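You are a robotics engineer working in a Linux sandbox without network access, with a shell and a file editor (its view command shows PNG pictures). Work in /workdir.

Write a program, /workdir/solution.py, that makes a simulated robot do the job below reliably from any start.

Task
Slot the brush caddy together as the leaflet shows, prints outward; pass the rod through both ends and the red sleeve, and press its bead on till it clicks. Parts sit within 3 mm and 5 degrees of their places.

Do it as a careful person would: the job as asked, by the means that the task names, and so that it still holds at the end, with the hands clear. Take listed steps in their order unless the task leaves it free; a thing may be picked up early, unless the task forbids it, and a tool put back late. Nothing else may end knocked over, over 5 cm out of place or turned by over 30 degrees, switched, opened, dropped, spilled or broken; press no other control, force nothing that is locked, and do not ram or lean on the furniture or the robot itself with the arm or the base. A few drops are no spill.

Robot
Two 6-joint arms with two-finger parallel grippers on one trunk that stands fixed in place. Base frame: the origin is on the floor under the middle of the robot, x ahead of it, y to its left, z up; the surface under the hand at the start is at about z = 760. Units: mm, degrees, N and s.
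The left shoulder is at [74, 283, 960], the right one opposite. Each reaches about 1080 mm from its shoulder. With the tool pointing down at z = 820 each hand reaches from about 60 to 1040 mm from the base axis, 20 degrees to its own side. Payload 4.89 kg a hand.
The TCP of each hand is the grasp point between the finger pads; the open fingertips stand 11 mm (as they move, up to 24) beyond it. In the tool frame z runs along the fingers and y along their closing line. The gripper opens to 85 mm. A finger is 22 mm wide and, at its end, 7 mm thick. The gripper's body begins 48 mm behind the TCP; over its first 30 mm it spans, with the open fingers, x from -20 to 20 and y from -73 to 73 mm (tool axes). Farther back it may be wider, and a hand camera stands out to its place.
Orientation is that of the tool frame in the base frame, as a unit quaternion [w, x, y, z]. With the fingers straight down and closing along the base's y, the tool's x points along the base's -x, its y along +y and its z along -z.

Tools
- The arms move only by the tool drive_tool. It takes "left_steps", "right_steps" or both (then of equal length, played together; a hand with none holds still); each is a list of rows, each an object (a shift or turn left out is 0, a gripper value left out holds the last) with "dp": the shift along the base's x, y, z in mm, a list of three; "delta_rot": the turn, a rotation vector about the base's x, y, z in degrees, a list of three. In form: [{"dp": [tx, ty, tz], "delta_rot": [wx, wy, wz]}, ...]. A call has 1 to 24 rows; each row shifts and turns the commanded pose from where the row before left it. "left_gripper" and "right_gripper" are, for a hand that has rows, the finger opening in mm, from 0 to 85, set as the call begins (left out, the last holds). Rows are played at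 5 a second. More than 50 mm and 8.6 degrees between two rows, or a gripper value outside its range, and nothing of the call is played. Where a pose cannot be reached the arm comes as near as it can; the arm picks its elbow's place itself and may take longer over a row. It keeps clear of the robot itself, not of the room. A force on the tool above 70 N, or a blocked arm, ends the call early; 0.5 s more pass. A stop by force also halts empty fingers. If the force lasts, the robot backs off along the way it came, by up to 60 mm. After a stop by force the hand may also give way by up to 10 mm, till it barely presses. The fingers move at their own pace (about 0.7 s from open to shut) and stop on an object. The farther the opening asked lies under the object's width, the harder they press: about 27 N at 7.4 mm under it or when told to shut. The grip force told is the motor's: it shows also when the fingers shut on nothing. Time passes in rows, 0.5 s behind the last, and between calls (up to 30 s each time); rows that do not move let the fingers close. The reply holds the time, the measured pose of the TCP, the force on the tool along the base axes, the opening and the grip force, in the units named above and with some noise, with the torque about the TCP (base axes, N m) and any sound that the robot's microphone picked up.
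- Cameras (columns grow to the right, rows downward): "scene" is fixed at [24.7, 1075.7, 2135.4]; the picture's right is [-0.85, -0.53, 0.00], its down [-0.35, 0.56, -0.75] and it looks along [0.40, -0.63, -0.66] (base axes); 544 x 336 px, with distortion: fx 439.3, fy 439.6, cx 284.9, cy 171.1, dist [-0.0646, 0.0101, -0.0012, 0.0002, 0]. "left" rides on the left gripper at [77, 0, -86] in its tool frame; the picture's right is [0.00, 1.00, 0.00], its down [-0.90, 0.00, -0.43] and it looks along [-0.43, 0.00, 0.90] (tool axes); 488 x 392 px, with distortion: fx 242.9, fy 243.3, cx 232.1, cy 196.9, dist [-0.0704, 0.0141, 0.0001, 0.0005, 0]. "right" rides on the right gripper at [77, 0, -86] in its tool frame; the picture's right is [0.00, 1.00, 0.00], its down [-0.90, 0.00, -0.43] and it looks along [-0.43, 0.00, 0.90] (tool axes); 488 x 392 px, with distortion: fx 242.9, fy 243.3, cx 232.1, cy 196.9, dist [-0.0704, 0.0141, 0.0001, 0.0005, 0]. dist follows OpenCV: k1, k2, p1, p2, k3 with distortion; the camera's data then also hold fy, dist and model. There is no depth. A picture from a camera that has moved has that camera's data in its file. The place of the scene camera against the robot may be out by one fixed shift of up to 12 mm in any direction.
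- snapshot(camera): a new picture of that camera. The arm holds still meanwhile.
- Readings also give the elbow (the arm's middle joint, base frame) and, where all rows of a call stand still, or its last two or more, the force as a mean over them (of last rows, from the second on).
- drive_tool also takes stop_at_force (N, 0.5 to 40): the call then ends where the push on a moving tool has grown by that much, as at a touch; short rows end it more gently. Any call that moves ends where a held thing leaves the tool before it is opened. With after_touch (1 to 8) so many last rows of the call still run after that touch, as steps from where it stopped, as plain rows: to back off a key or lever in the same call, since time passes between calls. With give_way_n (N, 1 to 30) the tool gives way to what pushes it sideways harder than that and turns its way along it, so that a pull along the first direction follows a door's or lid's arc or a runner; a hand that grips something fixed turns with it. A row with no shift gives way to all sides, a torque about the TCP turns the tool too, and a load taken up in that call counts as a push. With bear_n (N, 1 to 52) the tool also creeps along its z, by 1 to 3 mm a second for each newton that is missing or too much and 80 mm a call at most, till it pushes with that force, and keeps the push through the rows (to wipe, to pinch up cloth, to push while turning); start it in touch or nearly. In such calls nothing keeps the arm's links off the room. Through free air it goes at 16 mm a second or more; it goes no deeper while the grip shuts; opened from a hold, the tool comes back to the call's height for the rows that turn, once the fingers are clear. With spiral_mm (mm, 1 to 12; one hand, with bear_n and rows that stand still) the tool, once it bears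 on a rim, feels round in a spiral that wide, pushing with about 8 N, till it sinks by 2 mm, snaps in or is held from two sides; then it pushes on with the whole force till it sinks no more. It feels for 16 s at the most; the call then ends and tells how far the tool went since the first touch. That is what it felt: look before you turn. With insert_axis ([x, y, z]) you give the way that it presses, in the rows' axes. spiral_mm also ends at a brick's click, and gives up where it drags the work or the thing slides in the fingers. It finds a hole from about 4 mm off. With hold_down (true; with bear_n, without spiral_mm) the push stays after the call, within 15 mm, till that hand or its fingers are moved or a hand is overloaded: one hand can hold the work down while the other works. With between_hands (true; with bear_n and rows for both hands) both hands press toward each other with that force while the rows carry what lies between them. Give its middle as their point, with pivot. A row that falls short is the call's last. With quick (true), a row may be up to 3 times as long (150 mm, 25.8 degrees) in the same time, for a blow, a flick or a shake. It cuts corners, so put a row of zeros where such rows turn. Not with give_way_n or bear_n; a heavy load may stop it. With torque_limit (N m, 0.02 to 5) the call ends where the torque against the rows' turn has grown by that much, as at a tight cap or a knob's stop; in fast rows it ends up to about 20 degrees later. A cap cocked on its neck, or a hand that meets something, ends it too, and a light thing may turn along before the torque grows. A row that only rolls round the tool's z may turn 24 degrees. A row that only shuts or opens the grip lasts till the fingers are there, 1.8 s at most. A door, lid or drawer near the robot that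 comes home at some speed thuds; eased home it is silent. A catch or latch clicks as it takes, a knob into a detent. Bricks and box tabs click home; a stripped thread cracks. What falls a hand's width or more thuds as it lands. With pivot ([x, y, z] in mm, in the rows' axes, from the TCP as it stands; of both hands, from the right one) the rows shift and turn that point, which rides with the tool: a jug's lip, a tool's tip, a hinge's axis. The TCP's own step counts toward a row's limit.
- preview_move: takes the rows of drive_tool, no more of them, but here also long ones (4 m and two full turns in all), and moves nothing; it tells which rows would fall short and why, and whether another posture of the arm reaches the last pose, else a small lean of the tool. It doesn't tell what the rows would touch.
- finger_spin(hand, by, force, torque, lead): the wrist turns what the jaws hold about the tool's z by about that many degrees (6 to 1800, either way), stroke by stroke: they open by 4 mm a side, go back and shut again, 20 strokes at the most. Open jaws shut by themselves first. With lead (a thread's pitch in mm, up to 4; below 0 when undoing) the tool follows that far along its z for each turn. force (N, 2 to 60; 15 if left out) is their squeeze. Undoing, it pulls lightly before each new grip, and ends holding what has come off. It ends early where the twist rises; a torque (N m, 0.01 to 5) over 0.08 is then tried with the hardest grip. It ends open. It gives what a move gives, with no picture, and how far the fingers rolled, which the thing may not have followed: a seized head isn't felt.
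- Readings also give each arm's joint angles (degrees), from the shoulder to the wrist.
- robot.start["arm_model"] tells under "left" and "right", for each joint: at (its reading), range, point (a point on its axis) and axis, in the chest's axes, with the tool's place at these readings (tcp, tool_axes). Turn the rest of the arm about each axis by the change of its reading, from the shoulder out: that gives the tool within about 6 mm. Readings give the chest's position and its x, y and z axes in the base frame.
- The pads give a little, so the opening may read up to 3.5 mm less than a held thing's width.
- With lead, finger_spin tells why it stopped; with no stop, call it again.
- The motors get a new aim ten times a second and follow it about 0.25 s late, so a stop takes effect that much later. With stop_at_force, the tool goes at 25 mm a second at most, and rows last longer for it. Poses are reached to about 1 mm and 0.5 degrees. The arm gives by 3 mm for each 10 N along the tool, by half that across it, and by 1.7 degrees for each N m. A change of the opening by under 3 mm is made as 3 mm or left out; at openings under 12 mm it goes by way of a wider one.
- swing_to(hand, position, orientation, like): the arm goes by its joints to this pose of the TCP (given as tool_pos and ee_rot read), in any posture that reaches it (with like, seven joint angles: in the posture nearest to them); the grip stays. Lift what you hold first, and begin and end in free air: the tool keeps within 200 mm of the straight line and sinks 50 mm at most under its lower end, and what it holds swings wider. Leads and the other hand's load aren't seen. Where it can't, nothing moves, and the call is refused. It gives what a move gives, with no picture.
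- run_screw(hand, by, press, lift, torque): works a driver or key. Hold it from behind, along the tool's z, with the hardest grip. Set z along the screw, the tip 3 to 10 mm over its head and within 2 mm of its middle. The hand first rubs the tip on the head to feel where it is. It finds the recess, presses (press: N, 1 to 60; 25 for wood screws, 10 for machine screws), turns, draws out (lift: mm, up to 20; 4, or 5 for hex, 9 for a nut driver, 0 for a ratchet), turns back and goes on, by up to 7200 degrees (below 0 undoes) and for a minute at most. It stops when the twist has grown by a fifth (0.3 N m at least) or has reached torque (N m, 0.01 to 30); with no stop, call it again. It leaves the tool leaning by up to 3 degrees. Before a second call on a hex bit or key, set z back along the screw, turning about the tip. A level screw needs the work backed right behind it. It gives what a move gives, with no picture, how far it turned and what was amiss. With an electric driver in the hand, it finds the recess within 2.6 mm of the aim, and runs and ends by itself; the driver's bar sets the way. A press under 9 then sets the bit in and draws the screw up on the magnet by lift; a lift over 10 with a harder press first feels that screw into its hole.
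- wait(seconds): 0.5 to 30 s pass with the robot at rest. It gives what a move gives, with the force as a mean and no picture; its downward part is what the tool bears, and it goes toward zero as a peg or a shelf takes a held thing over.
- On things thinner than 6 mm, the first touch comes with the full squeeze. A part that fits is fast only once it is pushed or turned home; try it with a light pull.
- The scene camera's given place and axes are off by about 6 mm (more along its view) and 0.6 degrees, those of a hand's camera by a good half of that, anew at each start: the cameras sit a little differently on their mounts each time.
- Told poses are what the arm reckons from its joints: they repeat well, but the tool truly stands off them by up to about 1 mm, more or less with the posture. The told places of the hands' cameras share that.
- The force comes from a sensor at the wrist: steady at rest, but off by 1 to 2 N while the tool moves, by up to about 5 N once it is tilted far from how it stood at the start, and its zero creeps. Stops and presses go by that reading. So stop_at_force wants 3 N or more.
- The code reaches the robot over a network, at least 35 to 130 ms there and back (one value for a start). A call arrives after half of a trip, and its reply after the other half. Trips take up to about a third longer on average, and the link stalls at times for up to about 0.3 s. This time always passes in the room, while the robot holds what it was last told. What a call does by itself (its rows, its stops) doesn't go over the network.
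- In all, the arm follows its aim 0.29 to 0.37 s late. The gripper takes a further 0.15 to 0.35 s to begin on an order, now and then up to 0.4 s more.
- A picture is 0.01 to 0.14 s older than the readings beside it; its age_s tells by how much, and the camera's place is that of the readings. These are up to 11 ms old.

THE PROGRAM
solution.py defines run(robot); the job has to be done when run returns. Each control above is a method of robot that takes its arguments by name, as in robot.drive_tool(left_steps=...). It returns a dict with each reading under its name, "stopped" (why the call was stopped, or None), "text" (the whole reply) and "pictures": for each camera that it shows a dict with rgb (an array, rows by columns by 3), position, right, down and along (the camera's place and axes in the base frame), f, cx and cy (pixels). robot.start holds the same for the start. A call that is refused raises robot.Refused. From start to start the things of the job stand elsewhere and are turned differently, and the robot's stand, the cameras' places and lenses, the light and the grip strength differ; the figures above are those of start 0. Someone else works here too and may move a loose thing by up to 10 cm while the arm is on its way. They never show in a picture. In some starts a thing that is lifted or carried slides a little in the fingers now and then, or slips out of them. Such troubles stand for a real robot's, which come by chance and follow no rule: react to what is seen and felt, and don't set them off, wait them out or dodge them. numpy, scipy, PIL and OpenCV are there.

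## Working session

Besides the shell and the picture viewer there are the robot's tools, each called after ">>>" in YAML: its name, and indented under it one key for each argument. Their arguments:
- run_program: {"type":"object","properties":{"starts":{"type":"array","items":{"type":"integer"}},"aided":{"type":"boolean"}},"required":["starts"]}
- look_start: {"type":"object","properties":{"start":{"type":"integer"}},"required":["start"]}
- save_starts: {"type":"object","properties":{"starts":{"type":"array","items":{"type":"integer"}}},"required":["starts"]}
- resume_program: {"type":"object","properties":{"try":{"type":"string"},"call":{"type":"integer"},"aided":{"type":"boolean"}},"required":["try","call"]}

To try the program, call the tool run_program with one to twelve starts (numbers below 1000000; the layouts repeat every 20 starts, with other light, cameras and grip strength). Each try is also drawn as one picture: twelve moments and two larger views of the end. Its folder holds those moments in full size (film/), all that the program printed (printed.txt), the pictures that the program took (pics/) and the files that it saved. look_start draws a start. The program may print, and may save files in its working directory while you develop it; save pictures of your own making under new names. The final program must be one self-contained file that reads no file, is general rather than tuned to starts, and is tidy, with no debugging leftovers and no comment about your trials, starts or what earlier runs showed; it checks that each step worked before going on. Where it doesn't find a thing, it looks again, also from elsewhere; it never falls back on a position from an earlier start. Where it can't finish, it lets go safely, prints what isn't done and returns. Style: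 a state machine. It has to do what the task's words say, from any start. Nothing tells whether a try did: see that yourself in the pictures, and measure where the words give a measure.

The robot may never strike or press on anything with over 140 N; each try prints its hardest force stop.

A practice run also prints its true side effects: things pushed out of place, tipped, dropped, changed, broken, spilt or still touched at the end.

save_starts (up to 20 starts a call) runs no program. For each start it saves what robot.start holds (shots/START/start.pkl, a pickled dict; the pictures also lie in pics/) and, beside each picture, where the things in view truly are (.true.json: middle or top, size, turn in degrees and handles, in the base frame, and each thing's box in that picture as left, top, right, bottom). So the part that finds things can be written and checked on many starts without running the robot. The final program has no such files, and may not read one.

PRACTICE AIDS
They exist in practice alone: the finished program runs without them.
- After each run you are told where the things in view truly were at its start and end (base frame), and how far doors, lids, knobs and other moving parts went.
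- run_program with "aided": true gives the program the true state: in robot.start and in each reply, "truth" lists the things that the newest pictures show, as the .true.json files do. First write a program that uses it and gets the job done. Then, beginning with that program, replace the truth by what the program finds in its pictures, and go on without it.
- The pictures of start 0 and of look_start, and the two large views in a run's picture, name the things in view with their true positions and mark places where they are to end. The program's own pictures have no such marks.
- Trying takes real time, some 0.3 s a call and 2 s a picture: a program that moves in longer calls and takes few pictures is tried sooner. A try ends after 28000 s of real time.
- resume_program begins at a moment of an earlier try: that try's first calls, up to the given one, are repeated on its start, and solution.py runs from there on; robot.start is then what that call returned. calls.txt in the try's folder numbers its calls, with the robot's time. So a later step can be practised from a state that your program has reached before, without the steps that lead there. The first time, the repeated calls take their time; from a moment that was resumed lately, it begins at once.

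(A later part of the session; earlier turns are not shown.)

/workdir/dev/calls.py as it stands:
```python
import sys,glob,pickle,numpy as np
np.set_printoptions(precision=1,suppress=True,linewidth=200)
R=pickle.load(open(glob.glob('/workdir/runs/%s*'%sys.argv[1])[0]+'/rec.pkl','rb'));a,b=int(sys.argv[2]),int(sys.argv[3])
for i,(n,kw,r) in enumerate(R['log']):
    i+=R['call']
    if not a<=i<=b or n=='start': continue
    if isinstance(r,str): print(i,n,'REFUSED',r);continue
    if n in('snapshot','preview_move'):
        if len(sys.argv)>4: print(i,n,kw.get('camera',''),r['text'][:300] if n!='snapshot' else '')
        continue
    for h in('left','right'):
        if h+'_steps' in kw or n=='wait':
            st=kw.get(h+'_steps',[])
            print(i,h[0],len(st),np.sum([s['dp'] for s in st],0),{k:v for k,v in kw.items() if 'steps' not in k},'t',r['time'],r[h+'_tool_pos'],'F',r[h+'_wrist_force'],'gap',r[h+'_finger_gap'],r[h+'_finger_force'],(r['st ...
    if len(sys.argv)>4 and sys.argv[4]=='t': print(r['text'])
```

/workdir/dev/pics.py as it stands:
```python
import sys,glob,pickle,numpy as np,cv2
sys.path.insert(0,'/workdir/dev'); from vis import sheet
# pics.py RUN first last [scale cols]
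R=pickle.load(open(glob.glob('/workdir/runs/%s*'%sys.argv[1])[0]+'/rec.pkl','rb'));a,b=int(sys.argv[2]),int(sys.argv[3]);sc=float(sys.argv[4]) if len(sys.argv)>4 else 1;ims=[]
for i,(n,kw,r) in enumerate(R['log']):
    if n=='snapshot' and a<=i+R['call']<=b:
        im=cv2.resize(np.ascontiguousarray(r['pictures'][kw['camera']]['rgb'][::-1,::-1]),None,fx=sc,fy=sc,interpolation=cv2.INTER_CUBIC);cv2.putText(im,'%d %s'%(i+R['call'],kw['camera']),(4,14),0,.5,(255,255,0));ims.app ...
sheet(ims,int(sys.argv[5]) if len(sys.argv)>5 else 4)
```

```bash
cd /workdir; for d in runs/035*; do echo == $d; grep -h "^!!\|GRIP\|   F " $d/log.txt | sed -n '/DROP/,$p' | cut -c1-150; done | head -170
```

```text
== runs/035_start1
!! DROP end [ 68. 155. 225.] #133
!! Setback in LINE_UP_PLATE (right end): the end slipped out of the left hand
   F end 0.78 [ 48.6 138.4  67.6] y [-0.06  0.    1.  ] z [-0.96 -0.27 -0.06]
   GRIP left 6.0 tips [  0. 108.   0.] dir [ 0. -1.  0.] lean [ -1.  -3.   0. -74.] gap 5.9
   GRIP right 6.0 tips [ 0. 33.  0.] dir [-0.09 -1.   -0.  ] lean [-5. -0.  0. 90.] gap 5.9
!! DROP long [   4. -173.  196.] #232
!! Setback in LINE_UP_PLATE (long divider): the long slipped out of the right hand
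   F long 0.62 0.87 0.57 [  28.7 -269.3   30.3] y [-0.77  0.   -0.64] z [ 0.64 -0.   -0.77]
!! Setback in PICK (long divider): the long lies where the fingers cannot get at it
   F long 0.61 0.88 0.58 [  28.8 -269.3   30.4] y [-0.77  0.   -0.63] z [-0.63  0.    0.77]
!! Setback in PICK (long divider): the long lies where the fingers cannot get at it
   F long 0.62 0.89 0.49 [  28.8 -269.4   30.3] y [-0.77  0.   -0.64] z [ 0.64 -0.   -0.77]
!! Setback in PICK (long divider): the long lies where the fingers cannot get at it
!! Not done: long divider, near side, far side, left short divider, middle short divider, right short divider, sleeve, rod, bead
!! END #397 t=729 cpu=213
== runs/035_start10
!! DROP end [ 80. 205. 167.] #133
!! Setback in LINE_UP_PLATE (right end): the end slipped out of the left hand
   F end 0.81 [  0.5 202.6  23.2] y [-1.   -0.    0.08] z [-0.08  0.   -1.  ]
   GRIP left 71 tips [ 0. 88. 14.] dir [0. 0. 1.] lean [-0.  4.  0. -0.] gap 72.4
   GRIP right 6.0 tips [  0. 108.   0.] dir [ 0. -1.  0.] lean [45.  1. -0. -1.] gap 6.1
   GRIP right 6.0 tips [ 0. 33.  0.] dir [-0.09 -1.   -0.  ] lean [-5.  0.  0. 90.] gap 6.1
!! Setback in PICK (long divider): the long slipped out of the right hand
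   F long 0.84 0.67 [   5.4 -258.7   21.5] y [-0. -0.  1.] z [ 1. -0.  0.]
   GRIP right 6.0 tips [ 0. 33.  0.] dir [-0.09 -1.   -0.  ] lean [-5.  0.  0. 90.] gap 6.1
   GRIP right 6.0 tips [ 0. 36.  0.] dir [-0. -1. -0.] lean [-1.  0.  0. 90.] gap 6.1
!! DROP side [  56. -259.  171.] #339
!! Setback in LINE_UP_PLATE (near side): the side slipped out of the right hand
   F side 0.60 0.91 0.78 [  78.4 -257.2   24.3] y [ 0.79 -0.    0.61] z [-0.61 -0.    0.79]
   GRIP right 6.0 tips [-93.  -1.   0.] dir [ 0.5  -0.87  0.  ] lean [-34.  47.   0. 105.] gap 6.1
   GRIP left 64 tips [-18.  32.   7.] dir [0.5  0.   0.87] lean [ -38.    0.    0. -154.] gap 64.1
   GRIP right 6.0 tips [ 0. 50.  0.] dir [-0. -1. -0.] lean [ 39. -23.   0. 120.] gap 6.1
   GRIP right 6.0 tips [ 0. 36.  0.] dir [ 0. -1.  0.] lean [  1.  -0.   0. -90.] gap 6.1
!! DROP side [ 50. -23. 182.] #491
!! Setback in LINE_UP_PLATE (far side): the side slipped out of the right hand
   F side 0.45 0.83 0.89 [ 56.4 -10.3  59.4] y [-0.12  0.45  0.89] z [ 0.97 -0.15  0.2 ]
   GRIP right 6.0 tips [ 0. 36.  0.] dir [ 0. -1.  0.] lean [-27.  -7.   0.  78.] gap 6.1
   GRIP left 6.0 tips [-14.  44.   0.] dir [ 0.62 -0.79  0.  ] lean [-38.  -0.   0. -90.] gap 6.1
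!! DROP short [ -8. 108. 189.] #602
!! Setback in LINE_UP_PLATE (left short divider): the short slipped out of the left hand
   F short 0.91 0.81 [-15.7 109.3  15.6] y [-0.05 -0.31  0.95] z [0.15 0.94 0.32]
   GRIP left 6.0 tips [40. 20.  0.] dir [-0.5  -0.87  0.  ] lean [ 11. -31.   0. -14.] gap 6.1
   GRIP right 6.0 tips [-14.  44.   0.] dir [ 0.62 -0.79  0.  ] lean [35. -0.  0. 90.] gap 6.1
   GRIP left 6.0 tips [-22.  34.   0.] dir [ 0. -1.  0.] lean [ -0.  -0.   0. -90.] gap 6.1
!! DROP short [ 13. 340. 111.] #723
!! Setback in LINE_UP_PLATE (middle short divider): the short slipped out of the left hand
   F short 0.85 0.78 [ 14.  349.8  15.8] y [ 0. -0.  1.] z [ 1. -0. -0.]
   GRIP left 6.0 tips [-22.  34.   0.] dir [ 0. -1.  0.] lean [ -0.  -0.   0. -90.] gap 6.1
   GRIP left 6.0 tips [-14.  44.   0.] dir [ 0.62 -0.79  0.  ] lean [-38.  -0.   0. -90.] gap 6.1
!! DROP short [ 47. 212. 189.] #826
!! Setback in LINE_UP_PLATE (right short divider): the short slipped out of the left hand
   F short 0.87 0.82 [105.   97.8  15.8] y [-0.    0.01 -1.  ] z [-0.78 -0.63 -0.  ]
   GRIP left 6.0 tips [ 0. 48. -0.] dir [ 0.  1. -0.] lean [ -0.  -0.   0. -51.] gap 6.1
   GRIP right 56 tips [-32.  28.  14.] dir [0.26 0.   0.97] lean [45. -0.  0. -0.] gap 55.4
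   GRIP left 6.0 tips [-14.  44.   0.] dir [ 0.62 -0.79  0.  ] lean [-50.   1.   0. -12.] gap 6.1
!! Not done: sleeve, rod, bead
!! END #952 t=1483 cpu=223
== runs/035_start2
!! DROP end [ 75. 181. 225.] #213
!! Setback in LINE_UP_PLATE (right end): the end slipped out of the left hand
   F end 0.18 0.82 [ 34.6 119.5  43.1] y [-0.65 -0.35  0.68] z [-0.61 -0.3  -0.73]
   GRIP left 6.0 tips [-27.  72.   0.] dir [ 0.26 -0.97  0.  ] lean [  7. -48.   0. -70.] gap 6.0
   GRIP right 6.0 tips [16. 83. -0.] dir [-0.97  0.26 -0.  ] lean [61. -0.  0. 90.] gap 6.0
   GRIP left 6.0 tips [  0. 108.   0.] dir [ 0. -1.  0.] lean [-54.  -0.   0. -90.] gap 6.0
   GRIP right 6.0 tips [ 0. 33.  0.] dir [-0.09 -1.   -0.  ] lean [-5. -0.  0. 90.] gap 6.0
!! DROP long [  1. -58. 196.] #346
!! Setback in LINE_UP_PLATE (long divider): the long slipped out of the right hand
   F long 0.80 0.53 [107.7  -1.8  -5.2] y [ 0.8   0.59 -0.14] z [ 0.17 -0.01  0.98]
   GRIP right 67 tips [17. 22. -8.] dir [ 0.  0. -1.] lean [  0.  10.  -0. 126.] gap 66.8
   GRIP left 67 tips [-10.  22.   4.] dir [0.87 0.   0.5 ] lean [-60.  -1.   0. -89.] gap 66.8
   GRIP right 67 tips [10. 22.  4.] dir [-0.87  0.    0.5 ] lean [60. -1.  0. 89.] gap 66.8
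   GRIP left 67 tips [-10.  22.   4.] dir [0.87 0.   0.5 ] lean [-60.   0.   0.  90.] gap 66.8
   GRIP right 67 tips [10. 22.  4.] dir [-0.87  0.    0.5 ] lean [60. -1.  0. 89.] gap 66.8
!! Setback in HAND_OVER (long divider): the long does not come into the right hold
   F long 0.81 0.58 [119.2   6.6  -9. ] y [-1.    0.02  0.01] z [ 0.01 -0.    1.  ]
   GRIP left 67 tips [-17.  22.  -4.] dir [ 0.  0. -1.] lean [ -0.   0.   0. -91.] gap 67.2
   GRIP right 67 tips [10. 22.  4.] dir [-0.87  0.    0.5 ] lean [ 62.  -0.   0. -91.] gap 66.8
   GRIP left 67 tips [-10.  22.   4.] dir [0.87 0.   0.5 ] lean [-58.   1.   0.  90.] gap 66.8
   GRIP right 67 tips [10. 22.  4.] dir [-0.87  0.    0.5 ] lean [60. -0.  0. 90.] gap 66.8
   GRIP left 67 tips [-10.  22.   4.] dir [0.87 0.   0.5 ] lean [-63.   0.   0.  90.] gap 66.8
!! Setback in HAND_OVER (long divider): the long does not come into the right hold
   F long 0.83 0.59 [121.2 -32.9  -8.9] y [-1.   -0.    0.01] z [ 0.01 -0.    1.  ]
   GRIP right 67 tips [-17.  22.  -4.] dir [ 0.  0. -1.] lean [ 0. -0.  0. 90.] gap 67.2
   GRIP left 67 tips [10. 22. -4.] dir [-0.87  0.   -0.5 ] lean [-30.   1.   0.  90.] gap 66.8
   GRIP right 67 tips [-10.  22.  -4.] dir [ 0.87  0.   -0.5 ] lean [63. -1.  0. 89.] gap 66.8
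   GRIP left 67 tips [10. 22. -4.] dir [-0.87  0.   -0.5 ] lean [-62.   1.   0.  90.] gap 66.8
   GRIP right 67 tips [-10.  22.  -4.] dir [ 0.87  0.   -0.5 ] lean [60.  0. -0. 90.] gap 66.8
!! Setback in HAND_OVER (long divider): the long does not come into the right hold
!! Not done: long divider, near side, far side, left short divider, middle short divider, right short divider, sleeve, rod, bead
!! END #882 t=1576 cpu=180
== runs/035_start3
!! DROP end [ 73. 182. 226.] #133
!! Setback in LINE_UP_PLATE (right end): the end slipped out of the left hand
   F end 0.23 0.82 [ 34.4 119.6  43.5] y [-0.64 -0.35  0.68] z [-0.61 -0.3  -0.73]
   GRIP left 71 tips [ 0. 92.  8.] dir [ 0.   -0.5   0.87] lean [-5. 12.  0. 27.] gap 70.7
!! Setback in HAND_OVER (right end): the end is not to be seen where it should be
!! The end is no longer in its place.
   F end 0.74 [-5.5 15.2  6.6] y [ 0.64  0.77 -0.03] z [-0.05  0.01 -1.  ]
   F end 0.64 0.64 0.46 0.46 0.48 0.28 0.33 0.27 [ 4.  92.7 71.9] y [ 0.05 -0.    1.  ] z [ 0.18  0.98 -0.01]
   GRIP left 64 tips [55. 32.  8.] dir [0. 0. 1.] lean [  1.   3.  -0. -40.] gap 64.4
   GRIP right 6.0 tips [  0. 108.   0.] dir [-0. -1.  0.] lean [  38.   23.   -0. -151.] gap 6.0
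!! Setback in LINE_UP_PLATE (left end): the right hand has no clear way
!! Setback in LINE_UP_PLATE (left end): the right hand has no clear way
!! Setback in LINE_UP_PLATE (left end): the right hand has no clear way
!! Setback in LINE_UP_PLATE (left end): the right hand has no clear way
!! Not done: left end, right end, long divider, near side, far side, left short divider, middle short divider, right short divider, sleeve, rod, bead
!! END #319 t=553 cpu=113
== runs/035_start5
!! DROP end [  7. -61. 226.] #131
!! Setback in LINE_UP_PLATE (right end): the end slipped out of the left hand
   F end 0.34 0.81 [   0.4 -155.7   39.4] y [ 0.02 -0.88  0.48] z [ 0.01 -0.48 -0.88]
!! Setback in PICK (right end): the end has not come between the fingers
   F end 0.84 [ -1.3 -91.    3.5] y [-0.01 -1.    0.01] z [ 0.   -0.01 -1.  ]
   GRIP right 64 tips [-55.  32.   4.] dir [0. 0. 1.] lean [-1. -0.  0. -1.] gap 64.1
   GRIP left 6.0 tips [  0. 108.   0.] dir [ 0. -1.  0.] lean [ -41.  -22.    0. -153.] gap 5.9
   GRIP right 6.0 tips [ 0. 33.  0.] dir [-0.09 -1.   -0.  ] lean [-5. -1.  0. 90.] gap 5.9
!! DROP long [   5. -231.  196.] #311
!! Setback in LINE_UP_PLATE (long divider): the long slipped out of the right hand
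   F long 0.28 0.85 0.61 [ -28.9 -181.8   17.5] y [-0.79  0.39  0.47] z [-0.51  0.   -0.86]
   GRIP right 56 tips [62. 28.  8.] dir [0. 0. 1.] lean [ 0. 31. -0. 67.] gap 56.0
   GRIP left 6.0 tips [ 0. 33.  0.] dir [ 0.09 -1.   -0.  ] lean [-45.   1.   0.  -0.] gap 5.9
   GRIP right 6.0 tips [ 0. 36.  0.] dir [-0. -1. -0.] lean [-1. -0.  0. 90.] gap 5.9
!! DROP side [  44. -234.  197.] #424
!! Setback in LINE_UP_PLATE (near side): the side slipped out of the right hand
   F side 0.89 0.80 [  42.7 -216.1   19.5] y [ 0.22 -0.    0.98] z [-0.98  0.01  0.22]
   GRIP right 6.0 tips [ 0. 36.  0.] dir [-0. -1. -0.] lean [-1. 12.  0. 89.] gap 5.9
   GRIP right 6.0 tips [ 0. 36.  0.] dir [ 0. -1.  0.] lean [  1.  -0.   0. -90.] gap 5.9
!! DROP side [ 58. -57. 181.] #524
!! Setback in LINE_UP_PLATE (far side): the side slipped out of the right hand
   F side 0.87 0.78 [ 87.8 -35.9  -1.4] y [-0.97 -0.18  0.17] z [ 0.18 -0.    0.98]
   GRIP right 64 tips [ 0. 32. -4.] dir [ 0.  0. -1.] lean [ -0.  10.   0. 100.] gap 64.1
   GRIP left 64 tips [-15.  32.   4.] dir [0.87 0.   0.5 ] lean [-60.  -0.   0. -90.] gap 64.1
   GRIP right 6.0 tips [ 0. 36.  0.] dir [ 0. -1.  0.] lean [ 39.  24.  -0. -30.] gap 5.9
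   GRIP left 6.0 tips [-14.  44.   0.] dir [ 0.62 -0.79  0.  ] lean [-38.  -0.   0. -90.] gap 5.9
!! DROP short [-12. 135. 188.] #653
!! Setback in LINE_UP_PLATE (left short divider): the short slipped out of the left hand
   F short 0.87 0.80 [-10.6 120.1  16.1] y [-0. -0.  1.] z [-0.18 -0.98 -0.  ]
   GRIP left 6.0 tips [-14.  44.   0.] dir [ 0.62 -0.79  0.  ] lean [ -7. -37.   0. -11.] gap 5.9
   GRIP left 6.0 tips [-22.  34.   0.] dir [ 0. -1.  0.] lean [ -0.   0.   0. -90.] gap 5.9
!! DROP short [ 14. 339. 192.] #755
!! Setback in LINE_UP_PLATE (middle short divider): the short slipped out of the left hand
   F short 0.37 0.86 0.77 [ 47.  288.6  21.6] y [ 0.72 -0.7   0.  ] z [ 0.53  0.55 -0.65]
   GRIP left 56 tips [ 4. 28. 10.] dir [-0.71  0.    0.71] lean [ 3. -3.  0. 46.] gap 56.0
   GRIP right 6.0 tips [-22.  34.   0.] dir [ 0. -1.  0.] lean [46.  0. -0. 45.] gap 5.9
   GRIP left 6.0 tips [-14.  44.   0.] dir [ 0.62 -0.79  0.  ] lean [-38.  -0.   0. -90.] gap 5.9
!! DROP short [ 44. 190. 188.] #871
!! Setback in LINE_UP_PLATE (right short divider): the short slipped out of the left hand
   F short 0.90 0.79 [123.9  82.5  -9.1] y [-0.92 -0.39  0.01] z [ 0.01 -0.    1.  ]
   GRIP left 56 tips [-14.  28.  -4.] dir [ 0.  0. -1.] lean [  0.   1.  -0. -67.] gap 56.0
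   GRIP right 6.0 tips [-14.  44.   0.] dir [ 0.62 -0.79  0.  ] lean [46. -0.  0. -1.] gap 5.9
!! Not done: sleeve, rod, bead
!! END #978 t=1529 cpu=197
== runs/035_start8
!! DROP end [ 27.  12. 226.] #133
!! Setback in LINE_UP_PLATE (right end): the end slipped out of the left hand
   F end 0.87 [-13.5 -81.4   3.3] y [-0.43 -0.9   0.  ] z [ 0. -0. -1.]
   GRIP right 71 tips [ 0. 88.  4.] dir [0. 0. 1.] lean [-1. -0.  0. 65.] gap 72.4
   GRIP left 6.0 tips [  0. 108.   0.] dir [ 0. -1.  0.] lean [ -40.  -22.    0. -150.] gap 6.1
   GRIP right 6.0 tips [ 0. 33.  0.] dir [-0.09 -1.   -0.  ] lean [-5. -0.  0. 90.] gap 6.1
!! DROP long [   2. -115.  197.] #245
!! Setback in LINE_UP_PLATE (long divider): the long slipped out of the right hand
   F long 0.57 0.79 0.61 [  68.9 -167.9   20.3] y [ 0.32 -0.02 -0.95] z [-0.95  0.05 -0.32]
   GRIP right 6.0 tips [23.  8. -0.] dir [ 0.  1. -0.] lean [ -1. -19.   0.  87.] gap 6.1
   GRIP left 67 tips [-10.  22.   4.] dir [0.87 0.   0.5 ] lean [-45.   0.   0.  -0.] gap 66.9
   GRIP right 67 tips [10. 22.  4.] dir [-0.87  0.    0.5 ] lean [60. -0.  0. 90.] gap 66.9
   GRIP left 67 tips [-10.  22.   4.] dir [0.87 0.   0.5 ] lean [-60.  -0.   0.  90.] gap 66.9
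   GRIP right 67 tips [10. 22.  4.] dir [-0.87  0.    0.5 ] lean [60.  0. -0. 90.] gap 66.9
!! Setback in HAND_OVER (long divider): the long does not come into the right hold
   F long 0.75 0.64 [  64.7 -132.3   19.2] y [-0.11  0.    0.99] z [-0.99  0.03 -0.11]
```

```bash
cd /workdir && sed -n '/DROP/,$p' runs/035_start3/log.txt | cut -c1-200 | head -30; python dev/calls.py 035_start3 190 215; python dev/pics.py 035_start3 160 215 0.65 4
```

```text
!! DROP end [ 73. 182. 226.] #133
   #134 heard: thud
!! Setback in LINE_UP_PLATE (right end): the end slipped out of the left hand
[search] right end #136 t=208 cpu=39
   M14 #189  | floor 0.84/7303
   F end 0.23 0.82 [ 34.4 119.6  43.5] y [-0.64 -0.35  0.68] z [-0.61 -0.3  -0.73]
[pick] right end #189 t=278 cpu=51
   feel #197 left [ -0.  -0. -30.] 10N left -0.5 F[ 0.6 -0.7  0.3]
   L #198 end d[-0.2 -0.2  0.1] r[-0.2  0.   0.1] 0.81  (M15 0.82/393 | M16 0.82/392)
   feel #200 left [ -0.4   0.9 -50. ] 6N left -0.2 F[ 1.  -0.5 -0.2]
   GRIP left 71 tips [ 0. 92.  8.] dir [ 0.   -0.5   0.87] lean [-5. 12.  0. 27.] gap 70.7
[hand_over] right end #203 t=317 cpu=55
   feel #217 right [-0.  -0.  -2.7] 10N left 0.2 F[ 0.3 -0.5 -1.3]
   L #218 end d[-3.4 -3.6 -5. ] r[-6.3  6.9  7.7] 0.43  (M17 0.23/448 | M18 0.36/467 | ..16.. | M32 0.39/515)
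!! Setback in HAND_OVER (right end): the end is not to be seen where it should be
[put_back] right end #218 t=336 cpu=61
   feel #224 left [  -0.    -0.  -333.2] 4N left 132.7 F[2.8 0.8 1.8]
[search] right end #226 t=362 cpu=62
   M33 #280  | floor 0.24/7332
!! The end is no longer in its place.
   F end 0.74 [-5.5 15.2  6.6] y [ 0.64  0.77 -0.03] z [-0.05  0.01 -1.  ]
   F end 0.64 0.64 0.46 0.46 0.48 0.28 0.33 0.27 [ 4.  92.7 71.9] y [ 0.05 -0.    1.  ] z [ 0.18  0.98 -0.01]
[pick] left end #280 t=433 cpu=81
   feel #285 left [ -0.  -0. -60.] 10N left 0.3 F[ 0.2 -0.3  0.2]
   L #286 end d[ 0.4  0.3 -0.6] r[-0.1  0.5 -0.4] 0.82  (M34 0.83/828 | M35 0.83/829)
   feel #288 left [ -0.8  -1.  -50. ] 6N left -0.2 F[ 0.2 -0.4  0.2]
   GRIP left 64 tips [55. 32.  8.] dir [0. 0. 1.] lean [  1.   3.  -0. -40.] gap 64.4
[hand_over] left end #291 t=468 cpu=82
   L #300 end d[0.6 0.6 0. ] r[-1.3 -2.  -0.4] 0.91  (M36 0.92/224 | M37 0.92/416)
   feel #302 right [-17.9  30.6 -35.3] 6N left -0.3 F[ 2.   0.2 -0.3]
191 r 12 [  17.5 -154.8   41.9] {} t 291.6 [549.2, -279.5, 1072.1] F [0.7, -0.2, -0.3] gap 85.2 0.1 
193 l 9 [ 60.   99.4 139.8] {} t 294.2 [611.0, 420.6, 1212.1] F [0.7, -0.8, -0.2] gap 85.2 0.0 
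194 l 1 [0. 0. 0.] {'left_gripper': 75} t 298.2 [610.9, 420.6, 1212.1] F [0.3, -0.8, -0.6] gap 75.1 0.0 
196 l 14 [ -22.8 -291.1 -250.4] {} t 302.4 [588.2, 129.0, 961.8] F [0.6, 0.0, 0.1] gap 75.1 0.0 
197 l 6 [  0.   0. -30.] {'stop_at_force': 10} t 304.3 [588.1, 129.2, 931.1] F [0.6, -0.7, 0.3] gap 75.1 0.5 
199 l 1 [0.  0.4 0. ] {} t 305.5 [588.1, 129.3, 931.4] F [0.7, -0.6, 0.4] gap 75.1 0.1 
200 l 10 [ -0.4   0.9 -50. ] {'stop_at_force': 6} t 308.2 [588.2, 130.4, 881.2] F [1.0, -0.5, -0.2] gap 75.7 0.6 
201 l 1 [0. 0. 0.] {'left_gripper': 0} t 313.8 [588.7, 128.8, 883.8] F [1.5, -4.3, 4.9] gap 70.7 23.8 
202 l 1 [0. 0. 0.] {} t 314.7 [588.7, 128.7, 883.9] F [1.6, -4.9, 4.8] gap 70.7 24.5 
203 l 4 [ 0.  0. 41.] {} t 316.7 [588.0, 130.5, 922.6] F [1.5, -1.9, -0.6] gap 44.4 16.7 
206 l 17 [-65.7 -60.2 166.7] {} t 322.2 [522.1, 70.0, 1089.6] F [2.6, 1.7, -0.1] gap 43.5 10.7 
209 l 3 [ 0.   0.1 -0.2] {} t 323.7 [522.1, 70.1, 1089.4] F [2.9, 1.9, 0.0] gap 43.5 10.8 
212 l 5 [-8.9 -1.2  4.3] {} t 325.5 [513.0, 69.2, 1093.3] F [2.9, 1.4, 0.2] gap 43.5 10.6 
213 r 1 [0. 0. 0.] {'right_gripper': 26.0} t 327.2 [549.2, -279.3, 1072.1] F [0.6, -0.2, -0.5] gap 25.7 0.1 
215 r 24 [-16.4 220.4  75. ] {} t 334.1 [532.7, -59.0, 1147.2] F [1.1, -0.5, -0.8] gap 25.7 0.1 
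```

View /tmp/a.png

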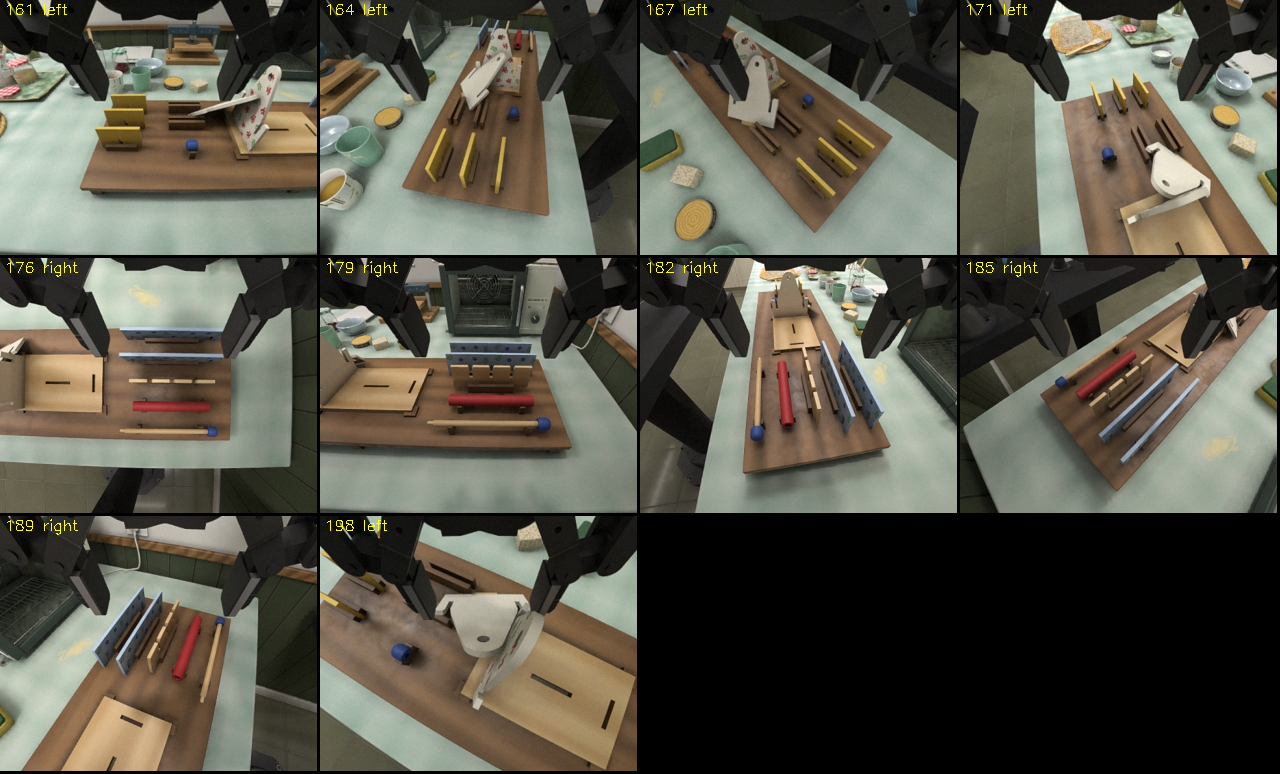

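```bash
cd /workdir && ls && wc -l src/*.py && cat dev/build.py
```

```text
dev
pics
runs
shots
show_true.py
solution.py
src
start0
  386 src/a_geom.py
  204 src/b_vision.py
  317 src/c_find.py
  196 src/d_hand.py
  201 src/e_bench.py
  571 src/f_job.py
 1875 total
import sys,glob,pickle,base64,zlib,os
# [EXTRA=file] build.py [final | dev [RUN CALL [ENTRY]]]
def source(): return ''.join(open(f).read() for f in sorted(glob.glob('/workdir/src/*.py')))
def dev(state='',call=0,entry='',extra=''):
    return source()+'\nDEV_STATE=%r\nDEV_CALL=%d\nDEV_ENTRY=%r\nDEV_EXTRA=%r\n'%(state,call,entry,extra)+open('/workdir/dev/hook.py').read()+extra
if __name__=='__main__':
    a=sys.argv[1:]; extra=open(os.environ['EXTRA']).read() if os.environ.get('EXTRA') else ''
    if a and a[0]=='final': s=source()
    elif len(a)>1:
        d=glob.glob('/workdir/runs/%s*'%a[1])[0]; st=(pickle.load(open(d+'/states.pkl','rb')) if os.path.exists(d+'/states.pkl') else pickle.load(open(d+'/rec.pkl','rb'))['states'])[int(a[2])]
        s=dev(base64.b64encode(zlib.compress(st)).decode(),int(a[2]),a[3] if len(a)>3 else '',extra)
    else: s=dev(extra=extra)
    compile(s,'solution.py','exec'); open('/workdir/solution.py','w').write(s); print(len(s.splitlines()),'lines')
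```

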